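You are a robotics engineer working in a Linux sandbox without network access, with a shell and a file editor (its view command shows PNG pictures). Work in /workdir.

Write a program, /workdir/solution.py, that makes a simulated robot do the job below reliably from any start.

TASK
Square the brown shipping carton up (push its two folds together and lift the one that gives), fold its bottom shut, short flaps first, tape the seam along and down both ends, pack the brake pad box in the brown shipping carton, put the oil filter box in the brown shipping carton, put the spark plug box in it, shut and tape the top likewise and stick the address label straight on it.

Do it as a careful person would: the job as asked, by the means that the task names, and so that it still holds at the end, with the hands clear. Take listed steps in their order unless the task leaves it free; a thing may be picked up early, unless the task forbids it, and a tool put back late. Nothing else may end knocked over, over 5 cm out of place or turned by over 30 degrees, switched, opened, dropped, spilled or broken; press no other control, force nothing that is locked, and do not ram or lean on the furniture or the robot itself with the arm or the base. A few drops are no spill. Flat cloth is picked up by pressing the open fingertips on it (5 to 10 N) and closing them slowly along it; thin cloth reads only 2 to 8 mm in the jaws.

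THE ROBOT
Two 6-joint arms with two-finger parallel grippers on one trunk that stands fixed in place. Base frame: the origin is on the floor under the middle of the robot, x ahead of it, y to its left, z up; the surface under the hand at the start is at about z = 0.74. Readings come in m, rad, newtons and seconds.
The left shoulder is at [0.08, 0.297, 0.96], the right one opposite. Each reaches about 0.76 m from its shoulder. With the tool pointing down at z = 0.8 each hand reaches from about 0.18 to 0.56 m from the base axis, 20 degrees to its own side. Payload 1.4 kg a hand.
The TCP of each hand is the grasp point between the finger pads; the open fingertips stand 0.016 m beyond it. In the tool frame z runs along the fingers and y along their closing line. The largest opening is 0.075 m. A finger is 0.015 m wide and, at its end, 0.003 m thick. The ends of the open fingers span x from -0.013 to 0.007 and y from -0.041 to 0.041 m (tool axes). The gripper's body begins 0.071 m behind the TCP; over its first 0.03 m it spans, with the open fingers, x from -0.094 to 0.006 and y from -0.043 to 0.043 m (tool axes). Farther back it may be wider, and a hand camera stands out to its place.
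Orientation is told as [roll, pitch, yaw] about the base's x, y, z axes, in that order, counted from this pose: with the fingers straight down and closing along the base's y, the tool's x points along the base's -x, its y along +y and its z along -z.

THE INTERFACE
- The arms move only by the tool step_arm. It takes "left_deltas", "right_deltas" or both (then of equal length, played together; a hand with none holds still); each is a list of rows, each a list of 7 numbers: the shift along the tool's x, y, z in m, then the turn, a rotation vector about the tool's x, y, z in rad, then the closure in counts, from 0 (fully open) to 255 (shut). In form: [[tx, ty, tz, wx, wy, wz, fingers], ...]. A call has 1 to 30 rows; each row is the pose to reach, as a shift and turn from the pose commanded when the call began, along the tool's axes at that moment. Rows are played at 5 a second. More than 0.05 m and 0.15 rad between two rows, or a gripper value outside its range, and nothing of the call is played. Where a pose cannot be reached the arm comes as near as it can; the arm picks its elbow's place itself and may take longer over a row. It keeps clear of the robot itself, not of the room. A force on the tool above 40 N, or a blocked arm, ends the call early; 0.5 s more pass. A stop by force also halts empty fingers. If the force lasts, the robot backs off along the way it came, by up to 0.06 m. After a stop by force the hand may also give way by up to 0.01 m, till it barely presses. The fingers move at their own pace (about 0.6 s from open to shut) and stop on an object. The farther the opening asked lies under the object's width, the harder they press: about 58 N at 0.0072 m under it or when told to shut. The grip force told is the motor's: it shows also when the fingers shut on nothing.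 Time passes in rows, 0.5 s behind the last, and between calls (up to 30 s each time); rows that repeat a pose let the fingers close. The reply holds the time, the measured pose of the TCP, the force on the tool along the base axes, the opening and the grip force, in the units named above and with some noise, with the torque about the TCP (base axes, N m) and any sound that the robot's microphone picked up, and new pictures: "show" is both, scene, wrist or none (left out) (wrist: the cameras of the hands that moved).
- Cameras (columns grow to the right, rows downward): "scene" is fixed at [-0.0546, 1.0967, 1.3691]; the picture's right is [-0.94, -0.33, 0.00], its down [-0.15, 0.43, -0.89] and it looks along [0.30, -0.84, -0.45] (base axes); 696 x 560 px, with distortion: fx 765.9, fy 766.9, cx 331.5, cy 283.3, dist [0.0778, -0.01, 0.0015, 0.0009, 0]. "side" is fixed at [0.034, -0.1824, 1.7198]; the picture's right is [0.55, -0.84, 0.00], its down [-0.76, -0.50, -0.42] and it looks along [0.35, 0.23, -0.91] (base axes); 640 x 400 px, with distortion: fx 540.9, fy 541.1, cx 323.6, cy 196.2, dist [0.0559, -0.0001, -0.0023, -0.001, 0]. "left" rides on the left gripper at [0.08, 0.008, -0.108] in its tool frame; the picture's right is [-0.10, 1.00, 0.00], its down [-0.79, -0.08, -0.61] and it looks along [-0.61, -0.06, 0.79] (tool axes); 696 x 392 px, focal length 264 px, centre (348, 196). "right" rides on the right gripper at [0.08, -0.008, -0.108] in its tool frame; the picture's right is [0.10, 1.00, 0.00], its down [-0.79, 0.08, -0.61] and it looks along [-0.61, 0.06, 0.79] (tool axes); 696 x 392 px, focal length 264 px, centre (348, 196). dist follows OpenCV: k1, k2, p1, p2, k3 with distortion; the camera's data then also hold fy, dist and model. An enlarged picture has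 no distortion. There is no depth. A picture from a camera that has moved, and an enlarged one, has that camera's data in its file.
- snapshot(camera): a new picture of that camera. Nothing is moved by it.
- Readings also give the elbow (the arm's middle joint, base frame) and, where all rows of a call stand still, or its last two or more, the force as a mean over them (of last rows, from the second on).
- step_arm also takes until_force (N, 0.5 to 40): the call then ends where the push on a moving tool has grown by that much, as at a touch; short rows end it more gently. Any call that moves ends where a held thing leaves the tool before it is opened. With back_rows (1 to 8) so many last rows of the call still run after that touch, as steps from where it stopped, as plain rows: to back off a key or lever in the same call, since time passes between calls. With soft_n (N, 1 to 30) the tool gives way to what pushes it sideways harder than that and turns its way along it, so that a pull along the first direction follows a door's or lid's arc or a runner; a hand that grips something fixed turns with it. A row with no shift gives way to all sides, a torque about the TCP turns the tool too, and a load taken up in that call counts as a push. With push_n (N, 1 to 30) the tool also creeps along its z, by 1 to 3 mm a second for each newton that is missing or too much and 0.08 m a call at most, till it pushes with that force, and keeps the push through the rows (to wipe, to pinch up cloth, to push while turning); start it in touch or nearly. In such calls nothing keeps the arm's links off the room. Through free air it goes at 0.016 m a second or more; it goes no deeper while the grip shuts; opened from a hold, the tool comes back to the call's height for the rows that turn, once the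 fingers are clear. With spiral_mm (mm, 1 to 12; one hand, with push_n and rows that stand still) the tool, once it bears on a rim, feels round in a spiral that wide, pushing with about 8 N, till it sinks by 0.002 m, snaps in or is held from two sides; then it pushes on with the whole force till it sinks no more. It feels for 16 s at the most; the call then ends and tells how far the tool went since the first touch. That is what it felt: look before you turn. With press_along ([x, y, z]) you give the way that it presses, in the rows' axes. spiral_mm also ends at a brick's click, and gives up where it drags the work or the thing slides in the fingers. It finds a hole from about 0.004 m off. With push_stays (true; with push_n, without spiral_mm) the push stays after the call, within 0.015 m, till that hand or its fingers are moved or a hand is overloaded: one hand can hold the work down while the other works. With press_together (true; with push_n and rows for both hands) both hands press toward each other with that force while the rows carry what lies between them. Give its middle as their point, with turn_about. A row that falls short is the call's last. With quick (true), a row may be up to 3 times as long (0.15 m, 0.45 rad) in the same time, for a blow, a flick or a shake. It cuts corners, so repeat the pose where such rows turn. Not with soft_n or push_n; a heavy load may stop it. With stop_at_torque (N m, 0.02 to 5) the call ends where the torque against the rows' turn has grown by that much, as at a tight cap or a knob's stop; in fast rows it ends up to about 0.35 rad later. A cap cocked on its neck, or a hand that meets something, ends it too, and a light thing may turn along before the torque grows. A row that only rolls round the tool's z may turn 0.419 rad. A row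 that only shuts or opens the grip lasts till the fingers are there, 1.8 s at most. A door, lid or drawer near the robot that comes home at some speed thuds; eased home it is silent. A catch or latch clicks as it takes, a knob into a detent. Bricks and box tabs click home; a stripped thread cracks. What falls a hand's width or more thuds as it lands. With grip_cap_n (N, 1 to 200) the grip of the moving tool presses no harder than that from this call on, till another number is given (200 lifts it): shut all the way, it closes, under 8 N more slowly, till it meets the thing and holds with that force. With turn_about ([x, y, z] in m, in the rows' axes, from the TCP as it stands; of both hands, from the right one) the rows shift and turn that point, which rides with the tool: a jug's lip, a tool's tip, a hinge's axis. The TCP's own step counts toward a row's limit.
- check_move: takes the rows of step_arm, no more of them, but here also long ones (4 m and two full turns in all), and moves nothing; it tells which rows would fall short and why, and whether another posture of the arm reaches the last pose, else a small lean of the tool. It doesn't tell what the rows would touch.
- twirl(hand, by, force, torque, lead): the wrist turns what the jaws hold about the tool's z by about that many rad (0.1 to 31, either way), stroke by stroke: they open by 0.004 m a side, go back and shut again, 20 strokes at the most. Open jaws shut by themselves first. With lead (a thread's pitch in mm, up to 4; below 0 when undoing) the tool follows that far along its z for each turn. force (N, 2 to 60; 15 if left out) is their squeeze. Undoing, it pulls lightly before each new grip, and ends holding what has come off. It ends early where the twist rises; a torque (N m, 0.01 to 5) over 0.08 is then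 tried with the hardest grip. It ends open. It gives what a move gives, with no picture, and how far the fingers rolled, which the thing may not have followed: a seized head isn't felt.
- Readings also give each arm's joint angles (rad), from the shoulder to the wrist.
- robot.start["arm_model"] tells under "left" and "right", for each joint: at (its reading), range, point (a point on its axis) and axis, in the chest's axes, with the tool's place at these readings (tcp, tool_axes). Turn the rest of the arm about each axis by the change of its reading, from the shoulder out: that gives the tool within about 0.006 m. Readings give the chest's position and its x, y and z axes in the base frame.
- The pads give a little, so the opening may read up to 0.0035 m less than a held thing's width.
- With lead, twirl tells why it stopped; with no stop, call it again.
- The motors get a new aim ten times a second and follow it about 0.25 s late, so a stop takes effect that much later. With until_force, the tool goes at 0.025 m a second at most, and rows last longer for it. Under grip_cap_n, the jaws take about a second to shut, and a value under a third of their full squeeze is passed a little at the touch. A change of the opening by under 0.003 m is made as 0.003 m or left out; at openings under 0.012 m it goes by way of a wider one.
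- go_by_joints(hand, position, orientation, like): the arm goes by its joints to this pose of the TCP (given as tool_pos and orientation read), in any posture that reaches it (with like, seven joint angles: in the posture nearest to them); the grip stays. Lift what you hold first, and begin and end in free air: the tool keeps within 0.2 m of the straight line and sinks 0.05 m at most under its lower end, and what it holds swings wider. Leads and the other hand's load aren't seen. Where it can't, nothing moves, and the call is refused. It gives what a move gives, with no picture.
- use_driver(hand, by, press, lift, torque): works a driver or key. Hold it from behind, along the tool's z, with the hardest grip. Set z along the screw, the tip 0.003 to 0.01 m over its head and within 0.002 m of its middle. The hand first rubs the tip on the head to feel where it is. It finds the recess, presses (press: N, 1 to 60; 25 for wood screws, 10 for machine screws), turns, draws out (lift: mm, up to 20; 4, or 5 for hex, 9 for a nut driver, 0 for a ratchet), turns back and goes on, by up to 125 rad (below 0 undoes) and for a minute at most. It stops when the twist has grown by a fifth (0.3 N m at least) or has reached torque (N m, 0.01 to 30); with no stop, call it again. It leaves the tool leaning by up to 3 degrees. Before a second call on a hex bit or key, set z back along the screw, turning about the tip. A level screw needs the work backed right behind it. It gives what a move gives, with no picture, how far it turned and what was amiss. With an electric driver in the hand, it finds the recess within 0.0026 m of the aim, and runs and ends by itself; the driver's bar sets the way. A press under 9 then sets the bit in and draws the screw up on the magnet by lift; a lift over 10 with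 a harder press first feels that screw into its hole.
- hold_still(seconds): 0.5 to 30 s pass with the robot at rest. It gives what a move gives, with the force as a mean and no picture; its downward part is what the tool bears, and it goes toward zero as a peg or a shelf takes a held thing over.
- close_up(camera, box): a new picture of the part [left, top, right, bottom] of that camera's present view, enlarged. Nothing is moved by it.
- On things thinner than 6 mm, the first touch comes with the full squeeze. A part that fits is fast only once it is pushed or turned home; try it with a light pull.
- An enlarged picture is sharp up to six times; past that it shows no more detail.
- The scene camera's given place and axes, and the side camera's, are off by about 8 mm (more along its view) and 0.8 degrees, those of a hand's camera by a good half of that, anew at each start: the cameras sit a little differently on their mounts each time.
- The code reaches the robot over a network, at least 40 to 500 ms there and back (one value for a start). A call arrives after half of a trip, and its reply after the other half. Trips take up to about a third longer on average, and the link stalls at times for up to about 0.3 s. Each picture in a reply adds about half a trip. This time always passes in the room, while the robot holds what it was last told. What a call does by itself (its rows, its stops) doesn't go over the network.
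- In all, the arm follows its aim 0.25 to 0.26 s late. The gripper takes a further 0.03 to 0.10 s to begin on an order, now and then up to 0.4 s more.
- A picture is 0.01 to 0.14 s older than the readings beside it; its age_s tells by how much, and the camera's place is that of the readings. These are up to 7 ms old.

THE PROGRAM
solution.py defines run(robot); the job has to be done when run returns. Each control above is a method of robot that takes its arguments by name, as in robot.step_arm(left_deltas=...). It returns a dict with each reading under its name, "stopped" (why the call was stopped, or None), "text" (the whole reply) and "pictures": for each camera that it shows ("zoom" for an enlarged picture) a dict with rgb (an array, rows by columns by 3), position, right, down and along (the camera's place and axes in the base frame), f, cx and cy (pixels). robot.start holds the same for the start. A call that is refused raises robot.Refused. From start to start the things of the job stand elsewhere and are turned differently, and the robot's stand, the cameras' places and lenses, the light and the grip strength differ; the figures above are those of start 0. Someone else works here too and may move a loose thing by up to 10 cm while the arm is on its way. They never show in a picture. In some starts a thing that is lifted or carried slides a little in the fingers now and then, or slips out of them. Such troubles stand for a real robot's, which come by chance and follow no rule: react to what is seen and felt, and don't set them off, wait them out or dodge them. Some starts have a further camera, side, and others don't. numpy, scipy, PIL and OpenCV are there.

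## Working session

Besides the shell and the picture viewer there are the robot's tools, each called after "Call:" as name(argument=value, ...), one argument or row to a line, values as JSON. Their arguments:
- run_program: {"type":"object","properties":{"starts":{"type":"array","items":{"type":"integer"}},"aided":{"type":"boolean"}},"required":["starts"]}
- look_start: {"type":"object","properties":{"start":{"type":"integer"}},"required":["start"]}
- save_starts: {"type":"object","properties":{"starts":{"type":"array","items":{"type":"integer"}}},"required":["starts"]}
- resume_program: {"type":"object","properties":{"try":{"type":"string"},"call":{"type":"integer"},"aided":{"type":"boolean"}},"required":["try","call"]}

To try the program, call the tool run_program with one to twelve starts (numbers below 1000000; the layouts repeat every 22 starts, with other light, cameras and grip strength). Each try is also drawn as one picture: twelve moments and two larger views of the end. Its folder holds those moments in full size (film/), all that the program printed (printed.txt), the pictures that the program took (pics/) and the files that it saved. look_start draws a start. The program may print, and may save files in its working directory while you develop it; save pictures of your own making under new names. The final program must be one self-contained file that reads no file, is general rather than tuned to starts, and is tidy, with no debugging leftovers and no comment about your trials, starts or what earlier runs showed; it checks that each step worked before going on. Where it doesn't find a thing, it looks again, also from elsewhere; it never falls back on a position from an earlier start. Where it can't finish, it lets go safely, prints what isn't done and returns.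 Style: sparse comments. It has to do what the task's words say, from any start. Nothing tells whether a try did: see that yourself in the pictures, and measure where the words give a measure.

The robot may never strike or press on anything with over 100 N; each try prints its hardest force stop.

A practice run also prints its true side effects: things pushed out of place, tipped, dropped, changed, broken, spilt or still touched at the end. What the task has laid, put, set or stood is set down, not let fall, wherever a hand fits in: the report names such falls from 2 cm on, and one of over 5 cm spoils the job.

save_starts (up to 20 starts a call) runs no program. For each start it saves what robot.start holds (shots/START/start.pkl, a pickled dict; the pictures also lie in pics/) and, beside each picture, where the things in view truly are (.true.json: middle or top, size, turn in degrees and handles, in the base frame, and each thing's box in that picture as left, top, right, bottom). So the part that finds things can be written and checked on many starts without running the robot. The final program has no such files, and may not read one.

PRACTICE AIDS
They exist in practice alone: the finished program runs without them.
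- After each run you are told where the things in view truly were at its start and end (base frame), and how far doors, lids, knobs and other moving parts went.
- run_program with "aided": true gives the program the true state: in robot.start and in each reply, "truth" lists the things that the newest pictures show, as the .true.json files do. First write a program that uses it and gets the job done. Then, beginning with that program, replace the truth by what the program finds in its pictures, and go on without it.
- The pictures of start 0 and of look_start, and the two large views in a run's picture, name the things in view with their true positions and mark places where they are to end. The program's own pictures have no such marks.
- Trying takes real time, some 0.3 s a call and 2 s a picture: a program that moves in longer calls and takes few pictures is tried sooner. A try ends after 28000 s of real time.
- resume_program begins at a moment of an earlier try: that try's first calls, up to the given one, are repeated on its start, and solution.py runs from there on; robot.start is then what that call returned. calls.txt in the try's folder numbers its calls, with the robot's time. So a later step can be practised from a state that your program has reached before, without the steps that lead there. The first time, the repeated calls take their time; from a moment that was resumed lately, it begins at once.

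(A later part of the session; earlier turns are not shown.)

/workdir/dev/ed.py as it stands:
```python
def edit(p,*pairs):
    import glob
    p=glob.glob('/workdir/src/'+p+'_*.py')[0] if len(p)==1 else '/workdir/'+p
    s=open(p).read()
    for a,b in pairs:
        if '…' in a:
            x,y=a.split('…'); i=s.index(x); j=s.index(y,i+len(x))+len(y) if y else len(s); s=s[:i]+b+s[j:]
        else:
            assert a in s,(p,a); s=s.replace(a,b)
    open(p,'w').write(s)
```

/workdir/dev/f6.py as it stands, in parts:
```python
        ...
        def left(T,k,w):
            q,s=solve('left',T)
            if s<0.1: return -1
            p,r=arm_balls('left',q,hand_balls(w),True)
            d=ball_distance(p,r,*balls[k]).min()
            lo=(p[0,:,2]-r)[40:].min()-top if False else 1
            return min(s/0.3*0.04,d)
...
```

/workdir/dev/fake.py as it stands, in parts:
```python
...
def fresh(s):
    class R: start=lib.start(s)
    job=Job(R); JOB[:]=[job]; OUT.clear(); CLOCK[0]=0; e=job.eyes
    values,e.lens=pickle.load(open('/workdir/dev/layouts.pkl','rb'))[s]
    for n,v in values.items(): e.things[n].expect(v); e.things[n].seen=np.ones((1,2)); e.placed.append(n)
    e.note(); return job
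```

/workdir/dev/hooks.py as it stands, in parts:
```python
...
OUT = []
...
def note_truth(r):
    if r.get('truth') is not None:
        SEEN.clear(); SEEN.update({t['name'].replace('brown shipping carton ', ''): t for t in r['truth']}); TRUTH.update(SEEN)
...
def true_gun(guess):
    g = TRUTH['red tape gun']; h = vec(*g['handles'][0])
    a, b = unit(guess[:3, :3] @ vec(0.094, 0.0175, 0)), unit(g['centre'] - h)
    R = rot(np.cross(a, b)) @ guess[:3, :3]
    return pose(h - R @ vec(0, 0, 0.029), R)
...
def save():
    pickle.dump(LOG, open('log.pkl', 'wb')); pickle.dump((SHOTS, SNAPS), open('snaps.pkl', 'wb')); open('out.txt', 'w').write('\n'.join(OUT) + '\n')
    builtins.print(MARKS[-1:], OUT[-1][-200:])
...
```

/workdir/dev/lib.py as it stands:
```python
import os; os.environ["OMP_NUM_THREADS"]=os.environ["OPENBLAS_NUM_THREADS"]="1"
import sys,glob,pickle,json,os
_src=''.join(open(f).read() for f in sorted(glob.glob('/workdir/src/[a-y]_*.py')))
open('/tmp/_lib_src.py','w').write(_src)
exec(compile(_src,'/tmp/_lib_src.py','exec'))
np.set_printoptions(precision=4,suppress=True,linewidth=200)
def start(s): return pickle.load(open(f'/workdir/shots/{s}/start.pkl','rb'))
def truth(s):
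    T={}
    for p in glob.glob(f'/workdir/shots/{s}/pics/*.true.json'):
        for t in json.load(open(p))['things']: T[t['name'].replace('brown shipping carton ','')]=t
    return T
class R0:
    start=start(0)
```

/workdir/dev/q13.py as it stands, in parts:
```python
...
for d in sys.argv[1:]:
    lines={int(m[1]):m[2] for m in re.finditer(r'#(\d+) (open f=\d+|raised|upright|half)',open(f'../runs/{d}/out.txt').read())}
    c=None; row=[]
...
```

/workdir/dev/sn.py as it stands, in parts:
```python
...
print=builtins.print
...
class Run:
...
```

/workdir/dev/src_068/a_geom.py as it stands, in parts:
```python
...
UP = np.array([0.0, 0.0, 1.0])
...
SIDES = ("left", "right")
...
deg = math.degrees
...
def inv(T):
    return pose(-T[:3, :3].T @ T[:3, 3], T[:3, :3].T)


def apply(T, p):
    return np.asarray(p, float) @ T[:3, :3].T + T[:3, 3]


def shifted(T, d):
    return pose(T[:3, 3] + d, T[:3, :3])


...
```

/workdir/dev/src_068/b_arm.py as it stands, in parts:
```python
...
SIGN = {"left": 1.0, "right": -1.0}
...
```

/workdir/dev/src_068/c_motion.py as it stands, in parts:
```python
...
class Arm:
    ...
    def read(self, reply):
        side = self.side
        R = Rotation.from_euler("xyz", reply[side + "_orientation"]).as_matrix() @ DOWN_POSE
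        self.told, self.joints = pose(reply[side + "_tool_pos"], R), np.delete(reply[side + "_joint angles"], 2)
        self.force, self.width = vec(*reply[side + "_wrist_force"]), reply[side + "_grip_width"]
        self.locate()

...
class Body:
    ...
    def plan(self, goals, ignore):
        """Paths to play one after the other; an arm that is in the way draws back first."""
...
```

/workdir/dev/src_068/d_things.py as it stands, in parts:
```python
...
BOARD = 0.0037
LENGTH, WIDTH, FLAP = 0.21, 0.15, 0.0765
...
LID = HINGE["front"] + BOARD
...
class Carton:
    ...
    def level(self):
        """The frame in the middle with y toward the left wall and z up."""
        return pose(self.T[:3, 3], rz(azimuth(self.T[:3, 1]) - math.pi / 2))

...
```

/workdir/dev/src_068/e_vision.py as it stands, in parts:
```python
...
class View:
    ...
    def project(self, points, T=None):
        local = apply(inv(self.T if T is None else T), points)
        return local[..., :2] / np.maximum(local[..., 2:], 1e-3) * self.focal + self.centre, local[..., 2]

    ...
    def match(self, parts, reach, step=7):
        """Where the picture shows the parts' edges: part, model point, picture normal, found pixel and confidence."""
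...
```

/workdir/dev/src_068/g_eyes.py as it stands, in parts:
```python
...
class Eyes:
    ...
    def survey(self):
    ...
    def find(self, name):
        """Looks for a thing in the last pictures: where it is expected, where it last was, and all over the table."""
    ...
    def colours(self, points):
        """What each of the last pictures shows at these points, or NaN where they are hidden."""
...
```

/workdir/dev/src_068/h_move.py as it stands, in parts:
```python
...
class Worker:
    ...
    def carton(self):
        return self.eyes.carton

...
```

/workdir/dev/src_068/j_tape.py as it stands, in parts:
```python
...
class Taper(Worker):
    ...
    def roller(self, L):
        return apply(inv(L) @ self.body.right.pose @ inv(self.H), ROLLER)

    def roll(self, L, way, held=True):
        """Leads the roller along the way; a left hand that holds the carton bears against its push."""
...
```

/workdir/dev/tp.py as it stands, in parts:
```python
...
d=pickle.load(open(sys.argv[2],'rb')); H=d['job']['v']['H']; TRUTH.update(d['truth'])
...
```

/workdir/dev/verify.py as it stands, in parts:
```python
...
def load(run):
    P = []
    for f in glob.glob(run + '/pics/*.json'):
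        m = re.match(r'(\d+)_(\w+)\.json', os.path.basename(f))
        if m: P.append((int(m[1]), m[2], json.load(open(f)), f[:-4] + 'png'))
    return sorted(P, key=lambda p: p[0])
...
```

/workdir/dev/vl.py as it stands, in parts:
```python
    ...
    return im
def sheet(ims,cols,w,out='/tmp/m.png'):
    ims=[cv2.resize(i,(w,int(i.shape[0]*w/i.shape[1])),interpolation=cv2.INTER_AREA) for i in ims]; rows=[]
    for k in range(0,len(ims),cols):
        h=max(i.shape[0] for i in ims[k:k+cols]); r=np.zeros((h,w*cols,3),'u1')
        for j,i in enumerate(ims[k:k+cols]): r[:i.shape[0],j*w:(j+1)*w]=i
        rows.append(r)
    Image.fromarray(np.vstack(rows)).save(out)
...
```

```bash
cd /workdir; cat dev/tp.py | head -40; cat dev/sn.py | head -40; python3 - <<'EOF'
import glob,json,re,os,numpy as np
# hand pictures that face the leaflet closely
best=[]
for f in glob.glob('runs/068_start2200/pics/*left.json')+glob.glob('runs/068_start2200/pics/*right.json'):
    c=json.load(open(f)); d=np.array([0.686,-0.041,0.86])-c['position']; r=np.linalg.norm(d)
    best.append((r+0.5*(1-d@c['along']/r)+0.5*(1-d[0]/r),f,r))
for b in sorted(best)[:6]: print(b)
EOF
```

```text
from lib import *
exec(open('/workdir/dev/hooks.py').read())
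L=pickle.load(open(sys.argv[1]+'/log.pkl','rb'))
d=pickle.load(open(sys.argv[2],'rb')); H=d['job']['v']['H']; TRUTH.update(d['truth'])
for l in L:
    r=l['r']; note_truth(r)
    if l['n']>=int(sys.argv[3]) and 'right_tool_pos' in r:
        T=pose(r['right_tool_pos'],Rotation.from_euler("xyz", r["right_orientation"]).as_matrix()@DOWN_POSE); G=true_gun(T@inv(H))
        c=true_carton(TRUTH); F=pose(c.T[:3,3],rz(azimuth(c.T[:3,1])-math.pi/2)); g=inv(F)@G
        print(l['n'],r['clock'],(apply(g,ROLLER)-(0,0,0.0543)).round(3),'phi',round(deg(math.atan2(-g[1,0],-g[2,0])),1),[x for x in r['text'].split('\n') if 'heard' in x],np.degrees(np.delete(r['right_joint angles'],2)).round())
from vl import *
import lib
exec(open('/workdir/dev/hooks.py').read(), vars(lib))
from lib import *
print=builtins.print
for n in ('view','snap','find','gun_in_hand'): setattr(Eyes,n,getattr(lib,'_'+n))
class Run:
    def __init__(self,name):
        self.dir=glob.glob(f'/workdir/runs/{name}')[0]; self.shots,self.snaps=pickle.load(open(self.dir+'/snaps.pkl','rb'))
        self.files=sorted(glob.glob(self.dir+'/pics/*.png'),key=lambda f:int(os.path.basename(f).split('_')[0])); self.files=self.files[-sum(s['index'] is not None for s in self.shots):]
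    def job(self,k):
        job=Job(R0); e=job.eyes; S=self.snaps[k]; e.restore(S['eyes']); e.views=[]
        if hasattr(e,'fast'): e.loosen(*[w for w in HINGE if abs(e.carton.flaps[w,e.carton.upper_end()]-e.things['carton'].value[5+FLAPS.index((w,e.carton.upper_end()))])>.01 and (w in SIDES or e.carton.flaps[w,e.carton.upper_end()]<1.5)])
        for i in S['shots']:
            s=self.shots[i]; assert s['cam'] in self.files[s['index']]
            for side,a in e.body.arm.items(): d=s['arms'][side]; a.joints,a.told,a.strain,a.width,a.flaws=d['q'],d['pose'],d['strain'],d['width'],e.flaws[side].value; a.locate(); a.rest_at(a.told); a.opening=a.width
            v=e.view(s['cam'],{**s['pic'],'rgb':np.array(Image.open(self.files[s['index']]).convert('RGB'))}); v.cam=s['cam']; e.views.append(v)
        vs={v.cam:v for v in e.views}; e.view=vs.get; e.snap(); del e.view
        e.note(); job.S=S; return job
def crop(v,point,size,im=None,out=260):
    (u,w),d=v.project(point); r=size*v.focal[0]/max(d,0.05); im=np.clip(v.rgb,0,255).astype('u1') if im is None else im
    return cv2.warpAffine(im,np.float32([[out/2/r,0,out/2-u*out/2/r],[0,out/2/r,out*.375-w*out/2/r]]),(out,out*3//4))
(np.float64(0.433346547405753), 'runs/068_start2200/pics/697_left.json', np.float64(0.29537491430383866))
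(np.float64(0.44054970036139174), 'runs/068_start2200/pics/097_left.json', np.float64(0.3229929720597648))
(np.float64(0.44405337256708616), 'runs/068_start2200/pics/713_left.json', np.float64(0.2952762943414185))
(np.float64(0.4442699413967297), 'runs/068_start2200/pics/721_left.json', np.float64(0.2954156563217326))
(np.float64(0.47177622339749076), 'runs/068_start2200/pics/327_left.json', np.float64(0.3131249431137673))
(np.float64(0.4884237465566536), 'runs/068_start2200/pics/858_right.json', np.float64(0.44668971333577856))
```

```bash
cd /workdir/dev; cat > q15.py <<'EOF'
"""Rectified end walls at the tape inspections of aided runs, with the tails' lengths."""
from sn import *
rows=[]
for d in sorted(glob.glob('/workdir/runs/%s_*'%sys.argv[1])):
    R=Run(os.path.basename(d)); lines=open(d+'/out.txt').read().split('\n'); ks=[]
    for i,l in enumerate(lines):
        if l.startswith('redder') and not lines[i-2].startswith('redder'):
            j=i
            while not re.match(r'(see|BAD) \d+',lines[j]): j-=1
            ks.append(int(lines[j].split()[1]))
    tiles=[]
    for k in (ks[0],ks[-1]):
        job=R.job(k); e=job.eyes; e.find('carton'); L=e.carton.level()
        for side in SIDES:
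            v=[v for v in e.views if v.cam==side][0]
            g=np.array([[(x,SIGN[side]*(LENGTH/2+BOARD),LID+z) for x in np.arange(-0.05,0.05,0.001)] for z in np.arange(0.01,-0.07,-0.001)])
            uv,_=v.project(apply(L,g)); im=cv2.remap(np.clip(v.rgb,0,255).astype('u1'),uv[...,0].astype('f4'),uv[...,1].astype('f4'),1)
            im=np.clip(im*(150/max(40,np.median(im[...,0]))),0,255).astype('u1')
            im[10::10,:8]=255; im[10,:]=(0,0,255)
            tiles.append(im)
    rows.append(np.hstack(tiles))
im=np.hstack([np.vstack(rows[:6]),np.vstack(rows[6:])]); Image.fromarray(cv2.resize(im,None,fx=1.5,fy=1.5)).save('/tmp/m.png')
EOF
time python3 q15.py 067 2>&1 | tail -5; cd ..; python3 - <<'EOF'
import json,numpy as np,cv2
f='runs/068_start2200/pics/097_left'; c=json.load(open(f+'.json')); im=cv2.imread(f+'.png')
cv2.imwrite('/tmp/n.png',cv2.resize(im,None,fx=1.7,fy=1.7,interpolation=cv2.INTER_CUBIC))
EOF
```

```text
real	0m40.108s
user	0m39.890s
sys	0m0.190s
```

View /tmp/m.png

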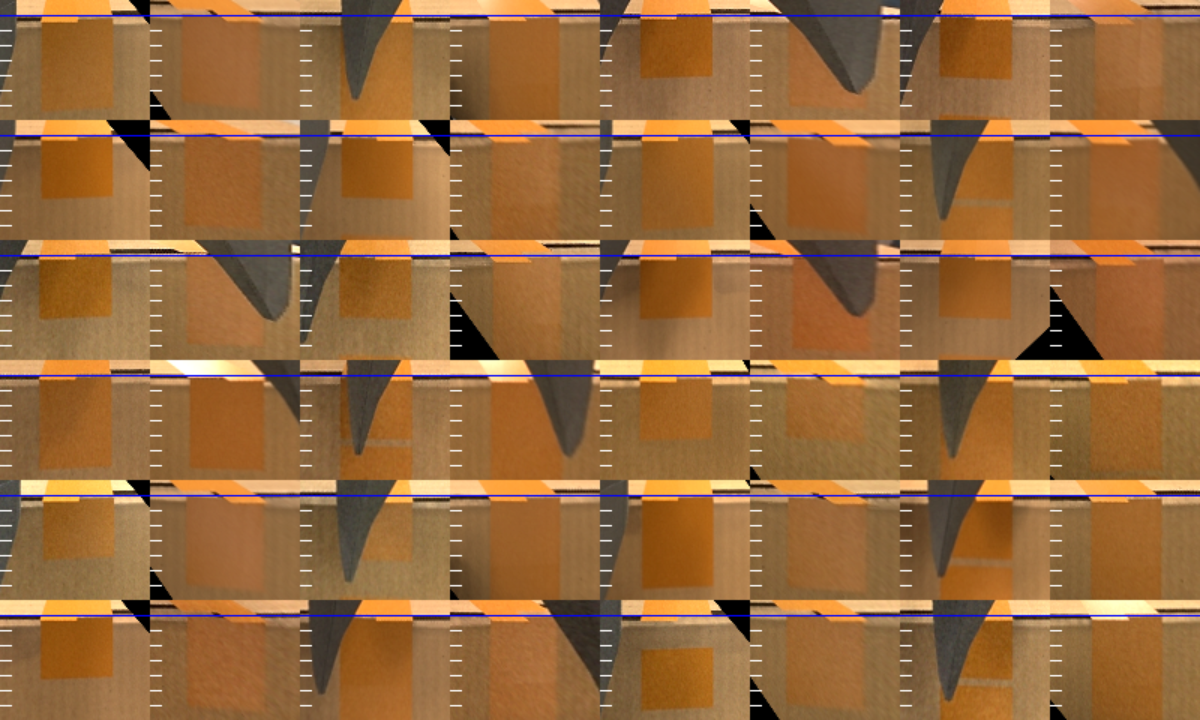

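View /tmp/n.png

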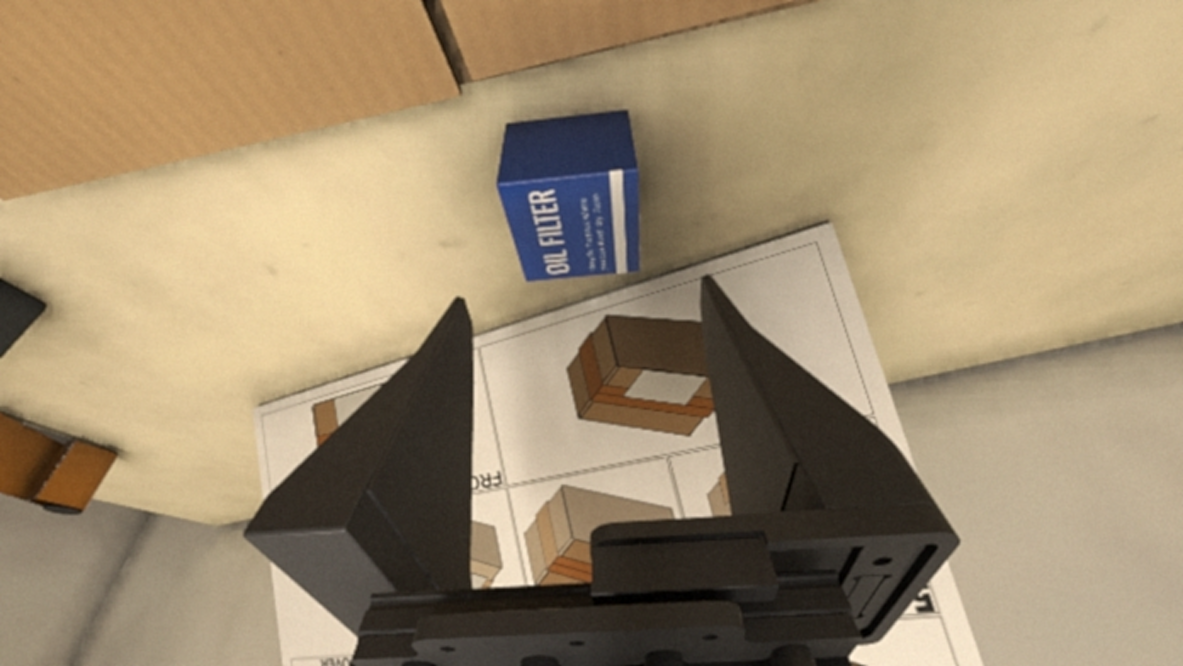

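```bash
cd /workdir; grep -n "def gun_report" -A10 dev/hooks.py | cut -c1-220; cat > dev/q16.py <<'EOF'
import sys,glob,re,pickle
for d in sorted(glob.glob('/workdir/runs/%s_*'%sys.argv[1])):
    L={l['n']:l for l in pickle.load(open(d+'/log.pkl','rb'))}; out=''; lo,hi=map(float,sys.argv[2:4]); last=0
    for l in open(d+'/out.txt'):
        m=re.match(r'#(\d+) (\S+) (\S+) read=\[(.*?)\] true=\[(.*?)\]',l)
        if m and lo<float(m[2])<hi:
            n=int(m[1]); t=m[5].split(); r=m[4].split(); h=re.findall(r'heard: (.*)',L[n]['r']['text'])
            if n>last+20: out+='\n'+d[-7:]+' '
            last=n; out+=f"{t[1]},{t[2]}({r[2]}){''.join(w[0].upper() for x in h for w in x.split(', '))} ".ljust(15)
    print(out,end='')
EOF
python3 dev/q16.py 067 0.1 0.3; echo; python3 dev/q16.py 067 -0.3 -0.11
```

```text
154:def gun_report(taper, tag):
155-    if not TRUTH: return brief(taper, tag)
156-    b = taper.body; L = pose(true_carton(guess=taper.carton).T[:3, 3], taper.carton.level()[:3, :3]); G = b.right.pose @ inv(taper.H)
157-    at = lambda G: (1000 * (apply(inv(L), apply(G, ROLLER)) - (0, 0, 0.0543))).round().astype(int)
158-    brief(taper, f"{tag} read={at(G)} true={at(true_gun(G))}")
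159-Worker.gun_report = gun_report
160-def save():
161-    pickle.dump(LOG, open('log.pkl', 'wb')); pickle.dump((SHOTS, SNAPS), open('snaps.pkl', 'wb')); open('out.txt', 'w').write('\n'.join(OUT) + '\n')
162-    builtins.print(MARKS[-1:], OUT[-1][-200:])
163-_paths = Body.paths
164-def paths(self, goals, ignore):

start26 124,1(-1)      140,0(-2)      126,-16(-18)   126,-32(-33)RS 125,-31(-34)   149,-52(-53)R  
start26 123,2(2)R      136,1(1)       126,-14(-14)   126,-32(-33)RS 125,-53(-54)RSR 148,-46(-45)   
start28 126,4(1)       139,2(0)       126,-14(-16)R  126,-32(-33)SRS 126,-32(-33)   154,-46(-47)   
start28 115,11(6)      133,8(4)       134,4(-1)      126,-4(-9)R    126,-30(-33)R  127,-30(-34)S  145,-41(-45)   
start31 116,10(8)R     132,1(-1)      128,-15(-17)R  127,-33(-34)RS 125,-32(-33)   148,-48(-50)   
start31 118,8(6)R      131,4(1)       125,-13(-15)   127,-32(-33)RS 125,-47(-50)   143,-45(-47)   
start36 122,1(1)       135,-2(-2)     126,-15(-15)   125,-31(-32)RS 126,-54(-54)R  150,-48(-47)   
start36 122,2(2)R      138,1(1)       128,-15(-15)   126,-32(-32)RS 126,-32(-34)   149,-49(-48)   
_start4 126,-1(-1)     138,-1(-2)     125,-16(-16)   126,-31(-31)RS 127,-49(-49)   151,-48(-47)   
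_start4 119,6(5)       134,5(4)       136,-1(-2)     126,-9(-10)    125,-32(-32)RS 126,-33(-34)   147,-45(-45)   
start40 125,4(1)       140,4(1)       126,-12(-15)   126,-32(-34)R  127,-32(-35)S  150,-47(-49)   
start40 122,2(2)       135,1(0)       126,-16(-16)   126,-32(-33)RS 127,-55(-56)RSR 149,-47(-46)   
start41 121,3(3)R      135,1(2)       126,-16(-15)   127,-36(-36)RS 126,-52(-53)   148,-50(-48)   
start41 119,5(6)       132,1(2)       126,-13(-12)R  126,-31(-31)RS 126,-32(-32)   146,-44(-40)   
start44 125,-1(-1)     137,-6(-6)     126,-21(-22)   127,-33(-33)SRS 126,-57(-58)R  149,-58(-57)   
start44 121,9(8)       135,8(7)       139,3(1)       126,-6(-7)R    126,-30(-30)R  127,-33(-34)S  149,-41(-41)   
start47 123,3(5)       136,1(5)       138,-3(0)      127,-11(-8)    126,-32(-29)RS 125,-31(-30)   153,-45(-41)   
start47 123,2(4)       139,-1(2)      125,-15(-12)   125,-31(-28)RS 127,-32(-31)   151,-44(-40)   
start49 130,2(1)       143,1(-1)      127,-13(-15)   126,-32(-32)RS 126,-31(-32)   153,-48(-49)   
start49 123,4(2)       136,2(0)       126,-15(-17)   127,-37(-38)R  126,-55(-56)RSR 148,-44(-45)S  
start60 121,5(4)R      132,2(0)       127,-12(-13)   127,-32(-33)RS 125,-42(-43)R  146,-48(-49)   
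start60 122,10(9)      134,7(6)       142,1(0)       125,-6(-7)R    126,-29(-29)R  126,-32(-33)S  151,-41(-41)   
start82 124,1(-1)R     136,-5(-6)     127,-22(-22)   125,-43(-44)SR 126,-62(-61)   148,-56(-58)   
start82 121,3(2)       136,2(0)       125,-12(-13)   127,-32(-32)RS 126,-32(-34)   147,-44(-44)   

start26 -117,-46(-52)  -118,-46(-52)R -119,-18(-23)R -110,12(6)R    -93,16(11)     
start26 -119,-47(-51)  -118,-47(-51)R -120,-18(-20)R -110,10(6)     -98,16(13)     
start28 -118,-42(-46)  -119,-45(-47)R -117,-13(-16)R -94,15(10)R    -94,22(19)     
start28 -117,-41(-47)  -118,-42(-46)R -118,-12(-16)R -93,15(9)      -95,23(18)     
start31 -120,-46(-49)  -118,-46(-49)R -118,-17(-21)R -109,10(6)     -90,15(12)     
start31 -117,-47(-52)  -117,-47(-52)R -119,-19(-22)R -112,9(4)R     -97,14(11)     
start36 -117,-44(-47)  -116,-44(-47)R -117,-17(-20)R -112,9(7)      -95,16(13)     
start36 -119,-47(-51)  -119,-47(-50)R -118,-16(-19)R -110,9(4)      -100,20(17)    
_start4 -121,-43(-47)  -118,-43(-46)R -118,-17(-19)R -98,15(11)     -99,22(19)     
_start4 -119,-45(-50)  -118,-46(-50)R -119,-15(-20)R -111,10(6)     -102,27(22)    
start40 -119,-42(-48)  -117,-42(-48)R -119,-16(-21)R -96,15(9)      -93,20(15)     
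start40 -120,-45(-49)  -118,-46(-50)R -116,-16(-20)R -112,10(5)     -94,16(12)     
start41 -119,-50(-52)  -117,-51(-52)  -118,-23(-24)R -118,-4(-5)    -99,14(13)     
start41 -118,-45(-49)  -120,-46(-48)R -119,-14(-16)R -109,12(9)     -95,20(16)     
start44 -118,-52(-55)  -118,-52(-55)  -117,-22(-25)R -118,-2(-5)    -95,13(11)R    
start44 -122,-44(-47)  -117,-44(-48)R -119,-12(-15)R -102,14(11)    -103,27(22)    
start47 -118,-44(-47)  -119,-45(-46)R -118,-18(-20)R -93,14(12)R    -92,26(22)     
start47 -120,-47(-48)  -117,-47(-48)R -118,-20(-22)R -115,6(4)R     -97,16(15)     
start49 -127,-35(-40)  -119,-37(-42)R -118,-8(-13)R  -99,14(9)      -104,26(22)    
start49 -117,-43(-50)  -118,-44(-50)R -118,-13(-19)R -108,13(6)     -100,25(18)    
start60 -118,-49(-53)  -118,-49(-52)R -118,-20(-23)R -113,8(6)R     -98,14(11)     
start60 -120,-43(-47)  -118,-42(-46)R -119,-12(-15)R -99,14(10)     -102,25(21)    
start82 -117,-47(-52)  -118,-48(-52)R -118,-18(-22)R -114,6(2)R     -93,14(10)     
start82 -119,-46(-51)R -118,-44(-48)SR -117,-15(-18)R -109,10(5)     -98,19(14)     
```

```bash
cd /workdir/dev; cat > q17.py <<'EOF'
from lib import *
exec(open('/workdir/dev/hooks.py').read())
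print=builtins.print
for d in sorted(glob.glob('/workdir/runs/%s_*'%sys.argv[1])):
    L=pickle.load(open(d+'/log.pkl','rb')); want={}
    for l in open(d+'/out.txt'):
        m=re.match(r'#(\d+) (\S+) (\S+) read=\[(.*?)\] true=\[(.*?)\].*tilt=(\S+)',l)
        if m and 0.1<float(m[2])<0.127 and float(m[3])<0: want[int(m[1])]=m[5].split()[2],m[6]
    out='';last=0
    for l in L:
        r=l['r']; note_truth(r)
        if l['n'] in want:
            G=true_gun(l['pose']['right']@inv(Taper.GRASP)); h=re.findall(r'heard: (.*)',r['text'])
            if l['n']>last+20: out+=' | '
            last=l['n']; out+=f"{want[last][0]}@{deg(math.acos(-G[2,0])):.1f}{''.join(w[0].upper() for x in h for w in x.split(', '))} ".ljust(12)
    print(d[-4:],out)
EOF
python3 q17.py 067; cat k3.py | head -40; grep -n "^ROLLER\|^ROLL\|^GUN_BALLS" -A3 ../src/d_things.py; grep -h "spot tapi" ../runs/067_*/out.txt
```

```text
rt26  | -16@43.5    -32@42.7RS  -31@43.5     | -14@41.7    -32@41.5RS  -53@42.5RSR 
rt28  | -14@41.0R   -32@40.7SRS -32@41.0     | -4@41.4R    -30@41.4R   -30@41.8S   
rt31  | -15@41.7R   -33@41.9RS  -32@42.7     | -13@41.7    -32@41.2RS  -47@42.5    
rt36  | -15@41.4    -31@41.8RS  -54@41.8R    | -15@40.7    -32@41.2RS  -32@42.1    
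art4  | -16@41.0    -31@40.2RS  -49@41.0     | -9@42.0     -32@41.7RS  -33@42.2    
rt40  | -12@42.7    -32@42.4R   -32@42.7S    | -16@41.8    -32@41.8RS  -55@42.0RSR 
rt41  | -16@42.1    -36@41.8RS  -52@42.1     | -13@41.3R   -31@41.1RS  -32@41.0    
rt44  | -21@42.0    -33@41.7SRS -57@42.0R    | -6@41.0R    -30@41.3R   -33@41.3S   
rt47  | -11@40.8    -32@40.2RS  -31@41.1     | -15@41.3    -31@41.0RS  -32@41.2    
rt49  | -13@41.3    -32@41.0RS  -31@41.8     | -15@42.0    -37@41.5R   -55@41.5RSR 
rt60  | -12@42.0    -32@42.0RS  -42@42.5R    | -6@42.0R    -29@41.7R   -32@42.0S   
rt82  | -22@41.0    -43@42.5SR  -62@41.8     | -12@41.8    -32@41.0RS  -32@42.0    
from fake import *
def one(s):
    job=fresh(s); t=time.time()
    try: job.run()
    except Exception as x: OUT.append('!! '+repr(x)+' '+str([f'{f.name}:{f.lineno}' for f in traceback.extract_tb(x.__traceback__)][1:]))
    open(f'/tmp/fake{s}.txt','w').write('\n'.join(OUT))
    return f'== {s} clock {CLOCK[0]:.0f} cpu {time.time()-t:.0f}\n'+''.join(l[:150]+'\n' for l in dict.fromkeys(OUT) if '!!' in l or 'no path' in l or 'trying' in l or 'Stopped' in l)
from multiprocessing import Pool
print(''.join(Pool(2).map(one,list(map(int,sys.argv[1:])) or range(22),1)))
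19:ROLLER, ROLLER_RADIUS = vec(0.231, -0.036, 0.029), 0.012
20:ROLL, ROLL_RADIUS = vec(0.128, 0.0255, 0.029), 0.054
21-GUN_WEIGHT = 4.0
22:GUN_BALLS = np.array([(x, 0, 0.029, 0.018) for x in np.linspace(-0.05, 0.05, 5)]
23-                     + [(*(ROLL + 0.038 * heading(a))[:2], z, 0.017) for a in np.arange(8) * math.pi / 4 for z in (0.016, 0.042)]
24-                     + [(x, y, z, 0.013) for x, y in ((0.229, -0.037), (0.208, -0.02), (0.185, -0.02)) for z in (0.013, 0.029, 0.045)]
25-                     + [(0.058, y, 0.006, 0.012) for y in (0.0, 0.02, 0.04)])
spot tapi [ 0.42 -0.04] 45 [1.  0.4 1.  0.4 1.  1.  1.  0.6 0.8 1.  0.5 0.7]
spot tapi [ 0.48 -0.1 ] 45 [1.  1.  1.  0.8 1.  1.  1.  1.  0.8 1.  1.  1. ]
spot tapi [ 0.44 -0.04] 55 [1.  1.  1.  1.  1.  1.  0.9 1.  1.  1.  1.  0.9]
spot tapi [ 0.42 -0.1 ] 40 [1.  0.6 1.  0.6 1.  1.  1.  1.  0.6 1.  0.7 1. ]
spot tapi [ 0.42 -0.04] 45 [1.  0.4 1.  0.4 1.  1.  1.  0.6 0.8 1.  0.5 0.7]
spot tapi [ 0.44 -0.06] 50 [1.  1.  1.  1.  1.  1.  1.  1.  1.  1.  1.  0.9]
spot tapi [ 0.44 -0.06] 55 [1.  1.  1.  1.  1.  1.  0.9 1.  1.  1.  1.  0.9]
spot tapi [ 0.44 -0.06] 45 [1.  0.6 1.  0.6 1.  1.  1.  1.  0.7 1.  1.  0.7]
spot tapi [ 0.44 -0.06] 55 [1.  1.  1.  1.  1.  1.  0.9 1.  1.  1.  1.  0.9]
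spot tapi [ 0.42 -0.1 ] 45 [1.  0.4 1.  1.  1.  1.  1.  0.7 1.  1.  0.5 0.5]
spot tapi [ 0.42 -0.06] 45 [0.8 1.  1.  0.6 1.  1.  1.  0.9 0.9 1.  0.5 0.7]
spot tapi [ 0.42 -0.06] 45 [0.7 1.  1.  0.6 1.  1.  1.  0.9 0.9 1.  0.5 0.7]
```

```bash
cd /workdir/dev; grep -n "def colours" -A16 ../src/g_eyes.py; cat > k8.py <<'EOF'
from fake import *
def one(s):
    job=fresh(s); job.eyes.survey(); job.plan()
    return f'{s} '+[l for l in OUT if 'spot tapi' in l][-1][10:].replace('1. ','1').replace('  ',' ')+'\n'
from multiprocessing import Pool
print(''.join(Pool(2).map(one,list(map(int,sys.argv[1:])) or range(22),1)))
EOF
python3 k8.py > /tmp/before.txt
cat > /tmp/x.py <<'EOF'
from ed import edit
edit('j', ("NEAR_END = [(-0.119, -0.047, 0, 0, 0), (-0.119, -0.047, 0, 5.5, 0),", "NEAR_END = [(-0.119, -0.055, 0, 0, 0), (-0.119, -0.055, 0, 5.5, 0),"),
("""    FAR_END = [(0.121, -0.008, 42, -3, 0.5), (0.121, -0.028, 42, -5, 1), (0.121, -0.047, 42, -5, 1)]
    CUT = [(0.143, -0.045, 42, 0, 0), (0.16,""", """    # The blade clears the wall at a lean of over 42 degrees, and bites at less.
    FAR_END = [(0.121, -0.011, 45, -3, 0.5), (0.121, -0.02, 48, -5, 0.5), (0.121, -0.051, 48, -5, 1), (0.123, -0.051, 36, -5, 0)]
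    CUT = [(0.145, -0.045, 38, 0, 0), (0.16,"""),
("(self.FAR_EDGE[1], self.FAR_END[-1], self.CUT[-1])", "(self.FAR_EDGE[1], self.FAR_END[-2], self.CUT[-1])"),
("((-0.15, -0.047, 0), self.NEAR_HALF[0], self.FAR_END[-1], self.CUT[-1])", "((-0.15, -0.055, 0), self.NEAR_HALF[0], self.FAR_END[-2], self.CUT[-1])"),
("for height in (0.02, -0.047)[share", "for height in (0.02, -0.055)[share"),
("""        body.heard.clear()
        for k, row in enumerate(self.FAR_EDGE):
            if k < 2 or self.roller(L)[2] > LID + 0.003:
                self.roll(L, [row])
        self.roll(L, self.FAR_END)
        for row in self.CUT:
            self.roll(L, [row])
            if "snap" in body.heard:
                break
""", """        for k, row in enumerate(self.FAR_EDGE):
            self.roll(L, [row])
            sag = LID + row[1] - self.roller(L)[2]
            if k and self.roller(L)[2] < LID + 0.003:
                break
        self.roll(shifted(L, sag * UP), self.FAR_END)
        for row in self.CUT:
            self.roll(L, [row])
            if body.heard[-1] == "snap":
                break
"""))
EOF
python3 - < /tmp/x.py; python3 k8.py > /tmp/after.txt; paste /tmp/before.txt /tmp/after.txt
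```

```text
223:    def colours(self, points):
224-        """What each of the last pictures shows at these points, or NaN where they are hidden."""
225-        parts, out = [part for thing in self.others(None) for part in thing.parts()], []
226-        for view in self.views:
227-            pixels, depth = view.project(np.reshape(points, (-1, 3)))
228-            shown = view.visible(pixels, depth) & (cast(view.T[:3, 3], view.rays(pixels), parts)[0] > depth - 0.004)
229-            out.append(np.where(shown[:, None], view.sample(pixels[None])[0], np.nan).reshape(np.shape(points)))
230-        return np.ma.masked_invalid(out)
231-
232-    def showing(self, points, colour):
233-        """How much each point looks of this colour, in the mean of the pictures that show it."""
234-        colours = self.colours(points)
235-        return np.ma.array(View.likeness(colours.filled(0))[..., COLOURS.index(colour)], mask=colours.mask[..., 0]).mean(0)
0 [ 0.44 -0.06] 45 [1 0.6 1 0.6 1 1 1 1 0.7 1 1 0.7]	0 [ 0.44 -0.06] 45 [1 0.6 1 0.6 1 1 1 1 0.7 1 1 0.7]
1 [ 0.44 -0.06] 55 [1 1 1 1 1 1 0.9 1 1 1 1 0.9]	1 [ 0.44 -0.06] 55 [1 1 1 1 1 1 0.9 1 1 1 1 0.9]
2 [ 0.44 -0.08] 45 [1 1 1 0.9 1 1 1 1 0.9 1 1 0.9]	2 [ 0.44 -0.08] 45 [1 1 1 0.8 1 1 1 1 0.9 1 1 0.9]
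3 [ 0.44 -0.06] 55 [1 1 1 1 1 1 0.9 1 1 1 1 0.9]	3 [ 0.44 -0.06] 55 [1 1 1 1 1 1 0.9 1 1 1 1 0.9]
4 [ 0.42 -0.04] 45 [1 0.4 1 0.4 1 1 1 0.7 0.8 1 0.5 0.7]	4 [ 0.42 -0.04] 45 [1 0.4 1 0.4 1 1 1 0.7 0.8 1 0.5 0.7]
5 [ 0.42 -0.08] 40 [1 0.4 1 0.4 1 1 1 1 0.4 1 0.7 1]	5 [ 0.42 -0.08] 40 [1 0.4 1 0.3 1 1 1 0.8 0.5 1 0.7 1]
6 [ 0.48 -0.1 ] 45 [1 1 1 0.8 1 1 1 1 0.8 1 1 1]	6 [ 0.48 -0.12] 45 [1 1 1 0.9 1 1 0.9 1 0.9 1 1 0.8]
7 [ 0.44 -0.02] 55 [111111111111.]	7 [ 0.44 -0.02] 55 [111111111111.]
8 [0.44 0. ] 55 [1 0.6 1 0.9 1 1 0.9 0.9 0.9 1 1 0.9]	8 [0.44 0. ] 55 [1 0.6 1 0.9 1 1 0.9 0.8 0.9 1 1 0.9]
9 [ 0.44 -0.04] 55 [1 1 1 1 1 1 0.9 1 1 1 1 0.9]	9 [ 0.44 -0.04] 55 [1 1 1 1 1 1 0.9 1 1 1 1 0.9]
10 [ 0.44 -0.06] 55 [1 1 1 1 1 1 0.9 1 1 1 1 0.9]	10 [ 0.44 -0.06] 55 [1 1 1 1 1 1 0.9 1 1 1 1 0.9]
11 [ 0.46 -0.06] 50 [1 1 1 0.9 1 1 1 1 0.9 1 1 1]	11 [ 0.46 -0.06] 50 [1 1 1 0.9 1 1 1 1 0.9 1 1 1]
12 [0.44 0. ] 55 [1 1 1 0.9 1 1 0.9 1 0.9 1 1 0.7]	12 [0.44 0. ] 55 [1 1 1 0.9 1 1 0.9 1 0.9 1 1 0.7]
13 [ 0.44 -0.06] 55 [1 1 1 1 1 1 0.9 1 1 1 1 0.9]	13 [ 0.44 -0.06] 55 [1 1 1 1 1 1 0.9 1 1 1 1 0.9]
14 [ 0.42 -0.1 ] 40 [1 0.6 1 0.6 1 1 1 1 0.6 1 0.7 1]	14 [ 0.42 -0.12] 40 [1 0.5 1 0.7 1 1 1 0.8 0.9 1 0.7 0.8]
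15 [0.44 0. ] 55 [1 1 1 0.9 1 1 0.9 1 0.9 1 1 0.9]	15 [0.44 0. ] 55 [1 1 1 0.9 1 1 0.9 1 0.9 1 1 0.9]
16 [ 0.42 -0.06] 45 [0.9 1 1 0.6 1 1 1 0.9 0.9 1 0.5 0.7]	16 [ 0.42 -0.06] 45 [0.9 1 1 0.6 1 1 1 0.7 0.9 1 0.5 0.7]
17 [ 0.44 -0.06] 50 [1 1 1 1 1 1 1 1 1 1 1 0.9]	17 [ 0.44 -0.06] 50 [1 1 1 1 1 1 1 1 1 1 1 0.9]
18 [ 0.44 -0.06] 50 [1 1 1 1 1 1 1 1 1 1 1 0.9]	18 [ 0.44 -0.06] 50 [1 1 1 1 1 1 1 1 1 1 1 0.9]
19 [ 0.44 -0.06] 55 [1 1 1 1 1 1 0.9 1 1 1 1 0.9]	19 [ 0.44 -0.06] 55 [1 1 1 1 1 1 0.9 1 1 1 1 0.9]
20 [ 0.44 -0.06] 55 [1 1 1 1 1 1 0.9 1 1 1 1 0.9]	20 [ 0.44 -0.06] 55 [1 1 1 1 1 1 0.9 1 1 1 1 0.9]
21 [ 0.42 -0.1 ] 40 [1 1 1 0.6 1 1 1 0.8 0.6 1 0.7 1]	21 [ 0.42 -0.06] 45 [1 1 1 0.6 1 1 1 0.7 0.9 1 0.5 0.7]
	
```

```bash
cd /workdir/dev; cat > q18.py <<'EOF'
"""Tape contrast per tile at the inspections of aided runs."""
from sn import *
for d in sorted(sum((glob.glob('/workdir/runs/%s_*'%a) for a in sys.argv[1:]),[])):
    R=Run(os.path.basename(d)); lines=open(d+'/out.txt').read().split('\n'); acc=None
    for i,l in enumerate(lines):
        if l.startswith('redder'):
            j=i
            while not re.match(r'(see|BAD) \d+',lines[j]): j-=1
            job=R.job(int(lines[j].split()[1])); e=job.eyes; e.find('carton'); L=e.carton.level()
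            way = [(sign * (LENGTH / 2 + BOARD), LID - depth) for sign in (-1, 1) for depth in (0.013,0.032,0.052)] + [(along, LID) for along in np.linspace(-0.098, 0.098, 11)]
            points = [[(across, *spot) for across in (-0.012, 0, 0.012, -0.05, -0.042, 0.042, 0.05)] for spot in way]
            red = e.colours(apply(L, points))[..., 0]
            r=(np.ma.median(red[..., :3], -1) - np.ma.median(red[..., 3:], -1))
            second=lines[i-2].startswith('redder')
            acc=np.ma.vstack([acc,r] if second else [r]).max(0)
            if not lines[i+2].startswith('redder'): print(d[-7:],'2' if second else '1',' '.join('--' if x is np.ma.masked else f'{100*x:2.0f}' for x in acc))
EOF
python3 q18.py 067 063 2>&1 | tail -50
```

```text
start18 1 13 12 11 22 24  1 22 21 19 21 22 20 22 22 21 22 22
start18 1 14  9 10 23 20 -1 22 22 20 19 18 18 21 19 20 22 23
start38 1 12 12 11 24 25 25 27 21 21 19 19 20 19 19 20 20 20
start38 1 16 17 17 25 23 22 24 20 20 20 21 20 20 19 19 19 22
start51 1 -- 13 13 24 23 23 23 21 21 22 22 22 20 19 20 19 21
start51 1 10 11 10 25 24 22 21 17 17 18 18 18 19 20 21 21 22
start53 1 13 11 12 25 22 21 21 20 21 20 20 20 20 21 21 20 22
start53 1 11 10 11 21 20 18 21 20 20 20 20 21 21 21 22 23 22
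start66 1 14 16 17 20 19  1 23 22 23 21 21 21 20 20 18 19 19
start66 1 16 13 11 19 18 -0 24 22 21 20 20 20  3 -1 -1 -0 20
start66 1 17 15 11 20 18 -0 24 21 22 22 20 20 20 -1 -1 -1 20
start66 1 18 13 11 19 19 -0 24 22 21 22 20 21 20 22 -- 19 20
start67 1 15 16 16 21 20  1 18 17 15 14 15 15 16 16 18 18 20
start67 1 11 10 12 16 16  1 22 21 19 14 16 16 16 18 18 21 21
start68 1 14 11 12 24 24  1 23 22 21 20 18 19 18 19 19 18 19
start68 1 15 15 16 24 23  0 33 23 22 23 23 23 22 22 22 22 26
start69 1 14 15 17 24 23  1 20 19 18 18 18 18 18 20 20 21 22
start69 1 10  9 11 21 19 16 20 19 18 18 19 19 21 21 21 21 23
start71 1 12 14 14 24 24 23 25 21 22 20 20 19 19 18 19 19 22
start71 1 14 13 13 22 21 19 27 20 19 20 19 19 19 19 19 20 19
start73 1 14 11 12 24 25  1 19 20 19 20 20 19 19 19 20 20 22
start73 1 11  9 11 24 24  1 24 19 19 21 20 19 20 20 22 22 22
start74 1 16 13 16 21 20 19 21 20 20 20 19 18 17 18 19 20 21
start74 1 15 12 13 19 18 17 22 20 20 20 19 19 19 19 19 20 21
start76 1 -- 14 14 22 22  1 19 18 17 18 18 19 19 19 20 20 22
start76 1 11 10 10 19 17 -0 25 21 18 18 19 19 21 21 22 22 22
start26 1 15 12 13 17 17 16 23 21 22 22 21 22 17 17 18 19 20
start26 1 16 16 17 15 16 17 19 15 14 15 16 16 17 17 18 19 20
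start28 1 15 14 12 27 24  0 22 20 20 19 18 19 18 19 19 21 23
start28 1 10 10 13 24 23  1 22 21 22 22 21 19 20 21 21 19 22
start31 1 12 12 11 23 22  0 21 20 20 20 20 19 19 19 19 20 21
start31 1 12 12 11 22 18  1 21 20 20 19 19 19 18 18 20 19 22
start36 1 18 18 17 18 18 19 23 22 22 23 22 22 22 22 23 22 23
start36 2 17 17 17 18 19 19 23 22 21 21 20 19 19 18 17 16 15
_start4 1 11 11 12 25 24  1 22 22 23 23 22 22 22 22 17 17 18
_start4 1 15 15 16 22 21 -0 26 22 22 22 22 22 21 21 22 21 21
start40 1 12 13 12 23 25  4 22 23 20 16 21 22 22 21 23 22 22
start40 1 12  7 11 23 23 21 25 23 23 22 22 21 21 22 22 22 22
start41 2 -- 13 14 25 25  5 19 19 18 17 17 18 18 18 19 19 21
start41 1  9  9 12 25 25  1 34 19 18 18 19 19 19 21 22 21 22
start44 1 13 16 17 19 17 16 23 22 22 21 20 21 20 20 20 19 20
start44 1 15 12 10 18 17 17 23 21 22 21 21 18 13  8  9  9 20
start47 1 14 14 15 25 23  1 23 21 19 20 20 17 18 19 20 20 20
start47 1 10 11 12 20 19 -0 24 24 23 23 18 18 18 20 20 20 21
start49 1 14 15  0 18 16  7 22 24 22 22 22 22 21 21 23 22 21
start49 1 17 17 14 14 14 13 23 21 21 22 22 21 22 22 21 20 19
start60 1 12 11 11 26 24 24 23 23 23 23 22 22 22 22 21 23 24
start60 1 16 16 16 23 22 19 21 20 21 21 21 21 20 20 18 17 22
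start82 1 12 12 13 -0 24 24 23 20 19 21 18 18 19 19 19 19 19
start82 1 15 16 18 25 24 23 28 19 19 20 20 21 20 20 21 20 20
```

```bash
cd /workdir/dev; cat > q19.py <<'EOF'
from sn import *
rows=[]
for name in sys.argv[1:]:
    R=Run(name); lines=open(R.dir+'/out.txt').read().split('\n')
    for i,l in list(enumerate(lines)):
        if l.startswith('redder') and i>250:
            j=i
            while not re.match(r'(see|BAD) \d+',lines[j]): j-=1
            job=R.job(int(lines[j].split()[1])); e=job.eyes; e.find('carton'); L=e.carton.level(); tiles=[]
            for v in e.views:
                g=np.array([[(x,y,LID) for y in np.arange(-0.12,0.12,0.001)] for x in np.arange(-0.05,0.05,0.001)])
                uv,_=v.project(apply(L,g)); tiles.append(cv2.remap(np.clip(v.rgb,0,255).astype('u1'),uv[...,0].astype('f4'),uv[...,1].astype('f4'),1))
            rows.append(np.hstack((tiles+[tiles[0]*0])[:4]))
Image.fromarray(np.vstack(rows)).save('/tmp/m.png')
EOF
python3 q19.py 063_start66 067_start44; cd ..; python3 dev/q16.py 063 -0.1 0.11 | grep start66; python3 dev/q16.py 067 -0.1 0.11 | grep "start44\|start47"; grep "^#.* 0.0[247]" runs/063_start66/out.txt | grep read | cut -c1-170
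```

```text
start66 -84,13(9)R     -63,13(10)R    -35,12(10)R    -7,13(10)R     29,12(10)R     55,12(8)R      83,11(8)R      97,10(7)R      123,3(0)       
start66 -84,14(9)      -63,14(10)R    -38,13(9)R     -9,13(10)R     28,13(9)R      53,12(9)R      79,11(9)R      97,10(8)       120,8(6)R      
start66 -86,14(9)R     -63,13(10)R    -38,13(10)R    -8,13(10)R     29,13(9)R      58,12(8)R      79,11(10)R     101,11(8)R     123,7(4)       
start66 -83,14(10)R    -64,12(10)R    -38,13(11)R    -12,13(11)R    29,12(10)RR    53,11(9)R      79,11(8)R      95,11(8)       121,4(2)R      
start44 -80,13(11)     -65,14(11)R    -36,13(12)R    -10,13(11)R    30,13(12)R     57,12(10)R     82,11(10)R     95,12(10)R     125,-1(-1)     
start44 -86,14(11)R    -62,13(11)R    -38,13(11)R    -10,13(11)R    28,12(11)R     54,12(10)R     84,11(11)R     99,11(11)R     121,9(8)       
start47 -75,13(11)R    -57,13(12)R    -33,12(11)R    -8,13(12)R     32,13(12)R     59,12(12)R     78,11(12)RR    97,11(11)R     123,3(5)       
start47 -81,14(12)R    -63,13(12)R    -39,13(13)R    -10,13(13)R    31,13(13)R     60,12(13)R     82,11(11)RR    99,11(12)R     123,2(4)       
#336 0.02 0.012 read=[ 0 28 10] true=[ 0 29 12]: th=87 fb=90 bb=90 lb=90 rb=90 c=[444 -66 866] yaw=46 turn=90 tilt=-0 FL=[-1  1 -3] FR=[4 1 6]
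#337 0.048 0.012 read=[ 3 54  8] true=[ 3 55 12]: th=87 fb=90 bb=90 lb=90 rb=90 c=[444 -66 866] yaw=46 turn=90 tilt=-0 FL=[-1  0 -3] FR=[ 1 -1  7]
#338 0.074 0.012 read=[ 2 81  8] true=[ 2 83 11]: th=87 fb=90 bb=90 lb=90 rb=90 c=[444 -66 866] yaw=46 turn=90 tilt=-0 FL=[ 0 -1 -3] FR=[ 1 -2  4]
#651 0.02 0.012 read=[-1 29  9] true=[-1 28 13]: th=88 ft=90 bt=90 lt=90 rt=90 c=[438 -64 792] yaw=42 turn=-90 tilt=-0 FL=[-4 -3 -2] FR=[1 0 5]
#652 0.048 0.012 read=[ 3 51  9] true=[ 4 53 12]: th=88 ft=90 bt=90 lt=90 rt=90 c=[438 -64 792] yaw=42 turn=-90 tilt=-0 FL=[-5 -2 -3] FR=[-1 -4  3]
#653 0.074 0.012 read=[ 1 78  9] true=[ 2 79 11]: th=88 ft=90 bt=90 lt=90 rt=90 c=[438 -64 792] yaw=42 turn=-90 tilt=-0 FL=[-5 -1 -3] FR=[ 0 -5  2]
#742 0.02 0.012 read=[-1 29  9] true=[ 0 29 13]: th=88 ft=90 bt=90 lt=90 rt=90 c=[447 -69 792] yaw=45 turn=-90 tilt=-0 FL=[2 2 1] FR=[4 2 2]
#743 0.048 0.012 read=[ 2 56  8] true=[ 4 58 12]: th=88 ft=90 bt=90 lt=90 rt=90 c=[446 -69 792] yaw=45 turn=-90 tilt=-0 FL=[2 3 0] FR=[ 0 -2  6]
#744 0.074 0.012 read=[ 3 79 10] true=[ 2 79 11]: th=88 ft=90 bt=90 lt=90 rt=90 c=[446 -69 792] yaw=45 turn=-90 tilt=-0 FL=[2 2 2] FR=[ 0 -5  2]
#832 0.02 0.012 read=[ 0 26 10] true=[ 1 29 12]: th=88 ft=90 bt=90 lt=90 rt=90 c=[447 -68 792] yaw=46 turn=-90 tilt=0 FL=[-3 -2 -3] FR=[4 2 4]
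#833 0.048 0.012 read=[ 2 52  9] true=[ 3 53 11]: th=88 ft=90 bt=90 lt=90 rt=90 c=[447 -68 792] yaw=46 turn=-90 tilt=-0 FL=[-3 -3 -3] FR=[ 1 -1  6]
#834 0.074 0.012 read=[ 0 77  8] true=[ 2 79 11]: th=88 ft=90 bt=90 lt=90 rt=90 c=[447 -68 792] yaw=46 turn=-90 tilt=-0 FL=[-4 -2 -3] FR=[ 0 -3  3]
```

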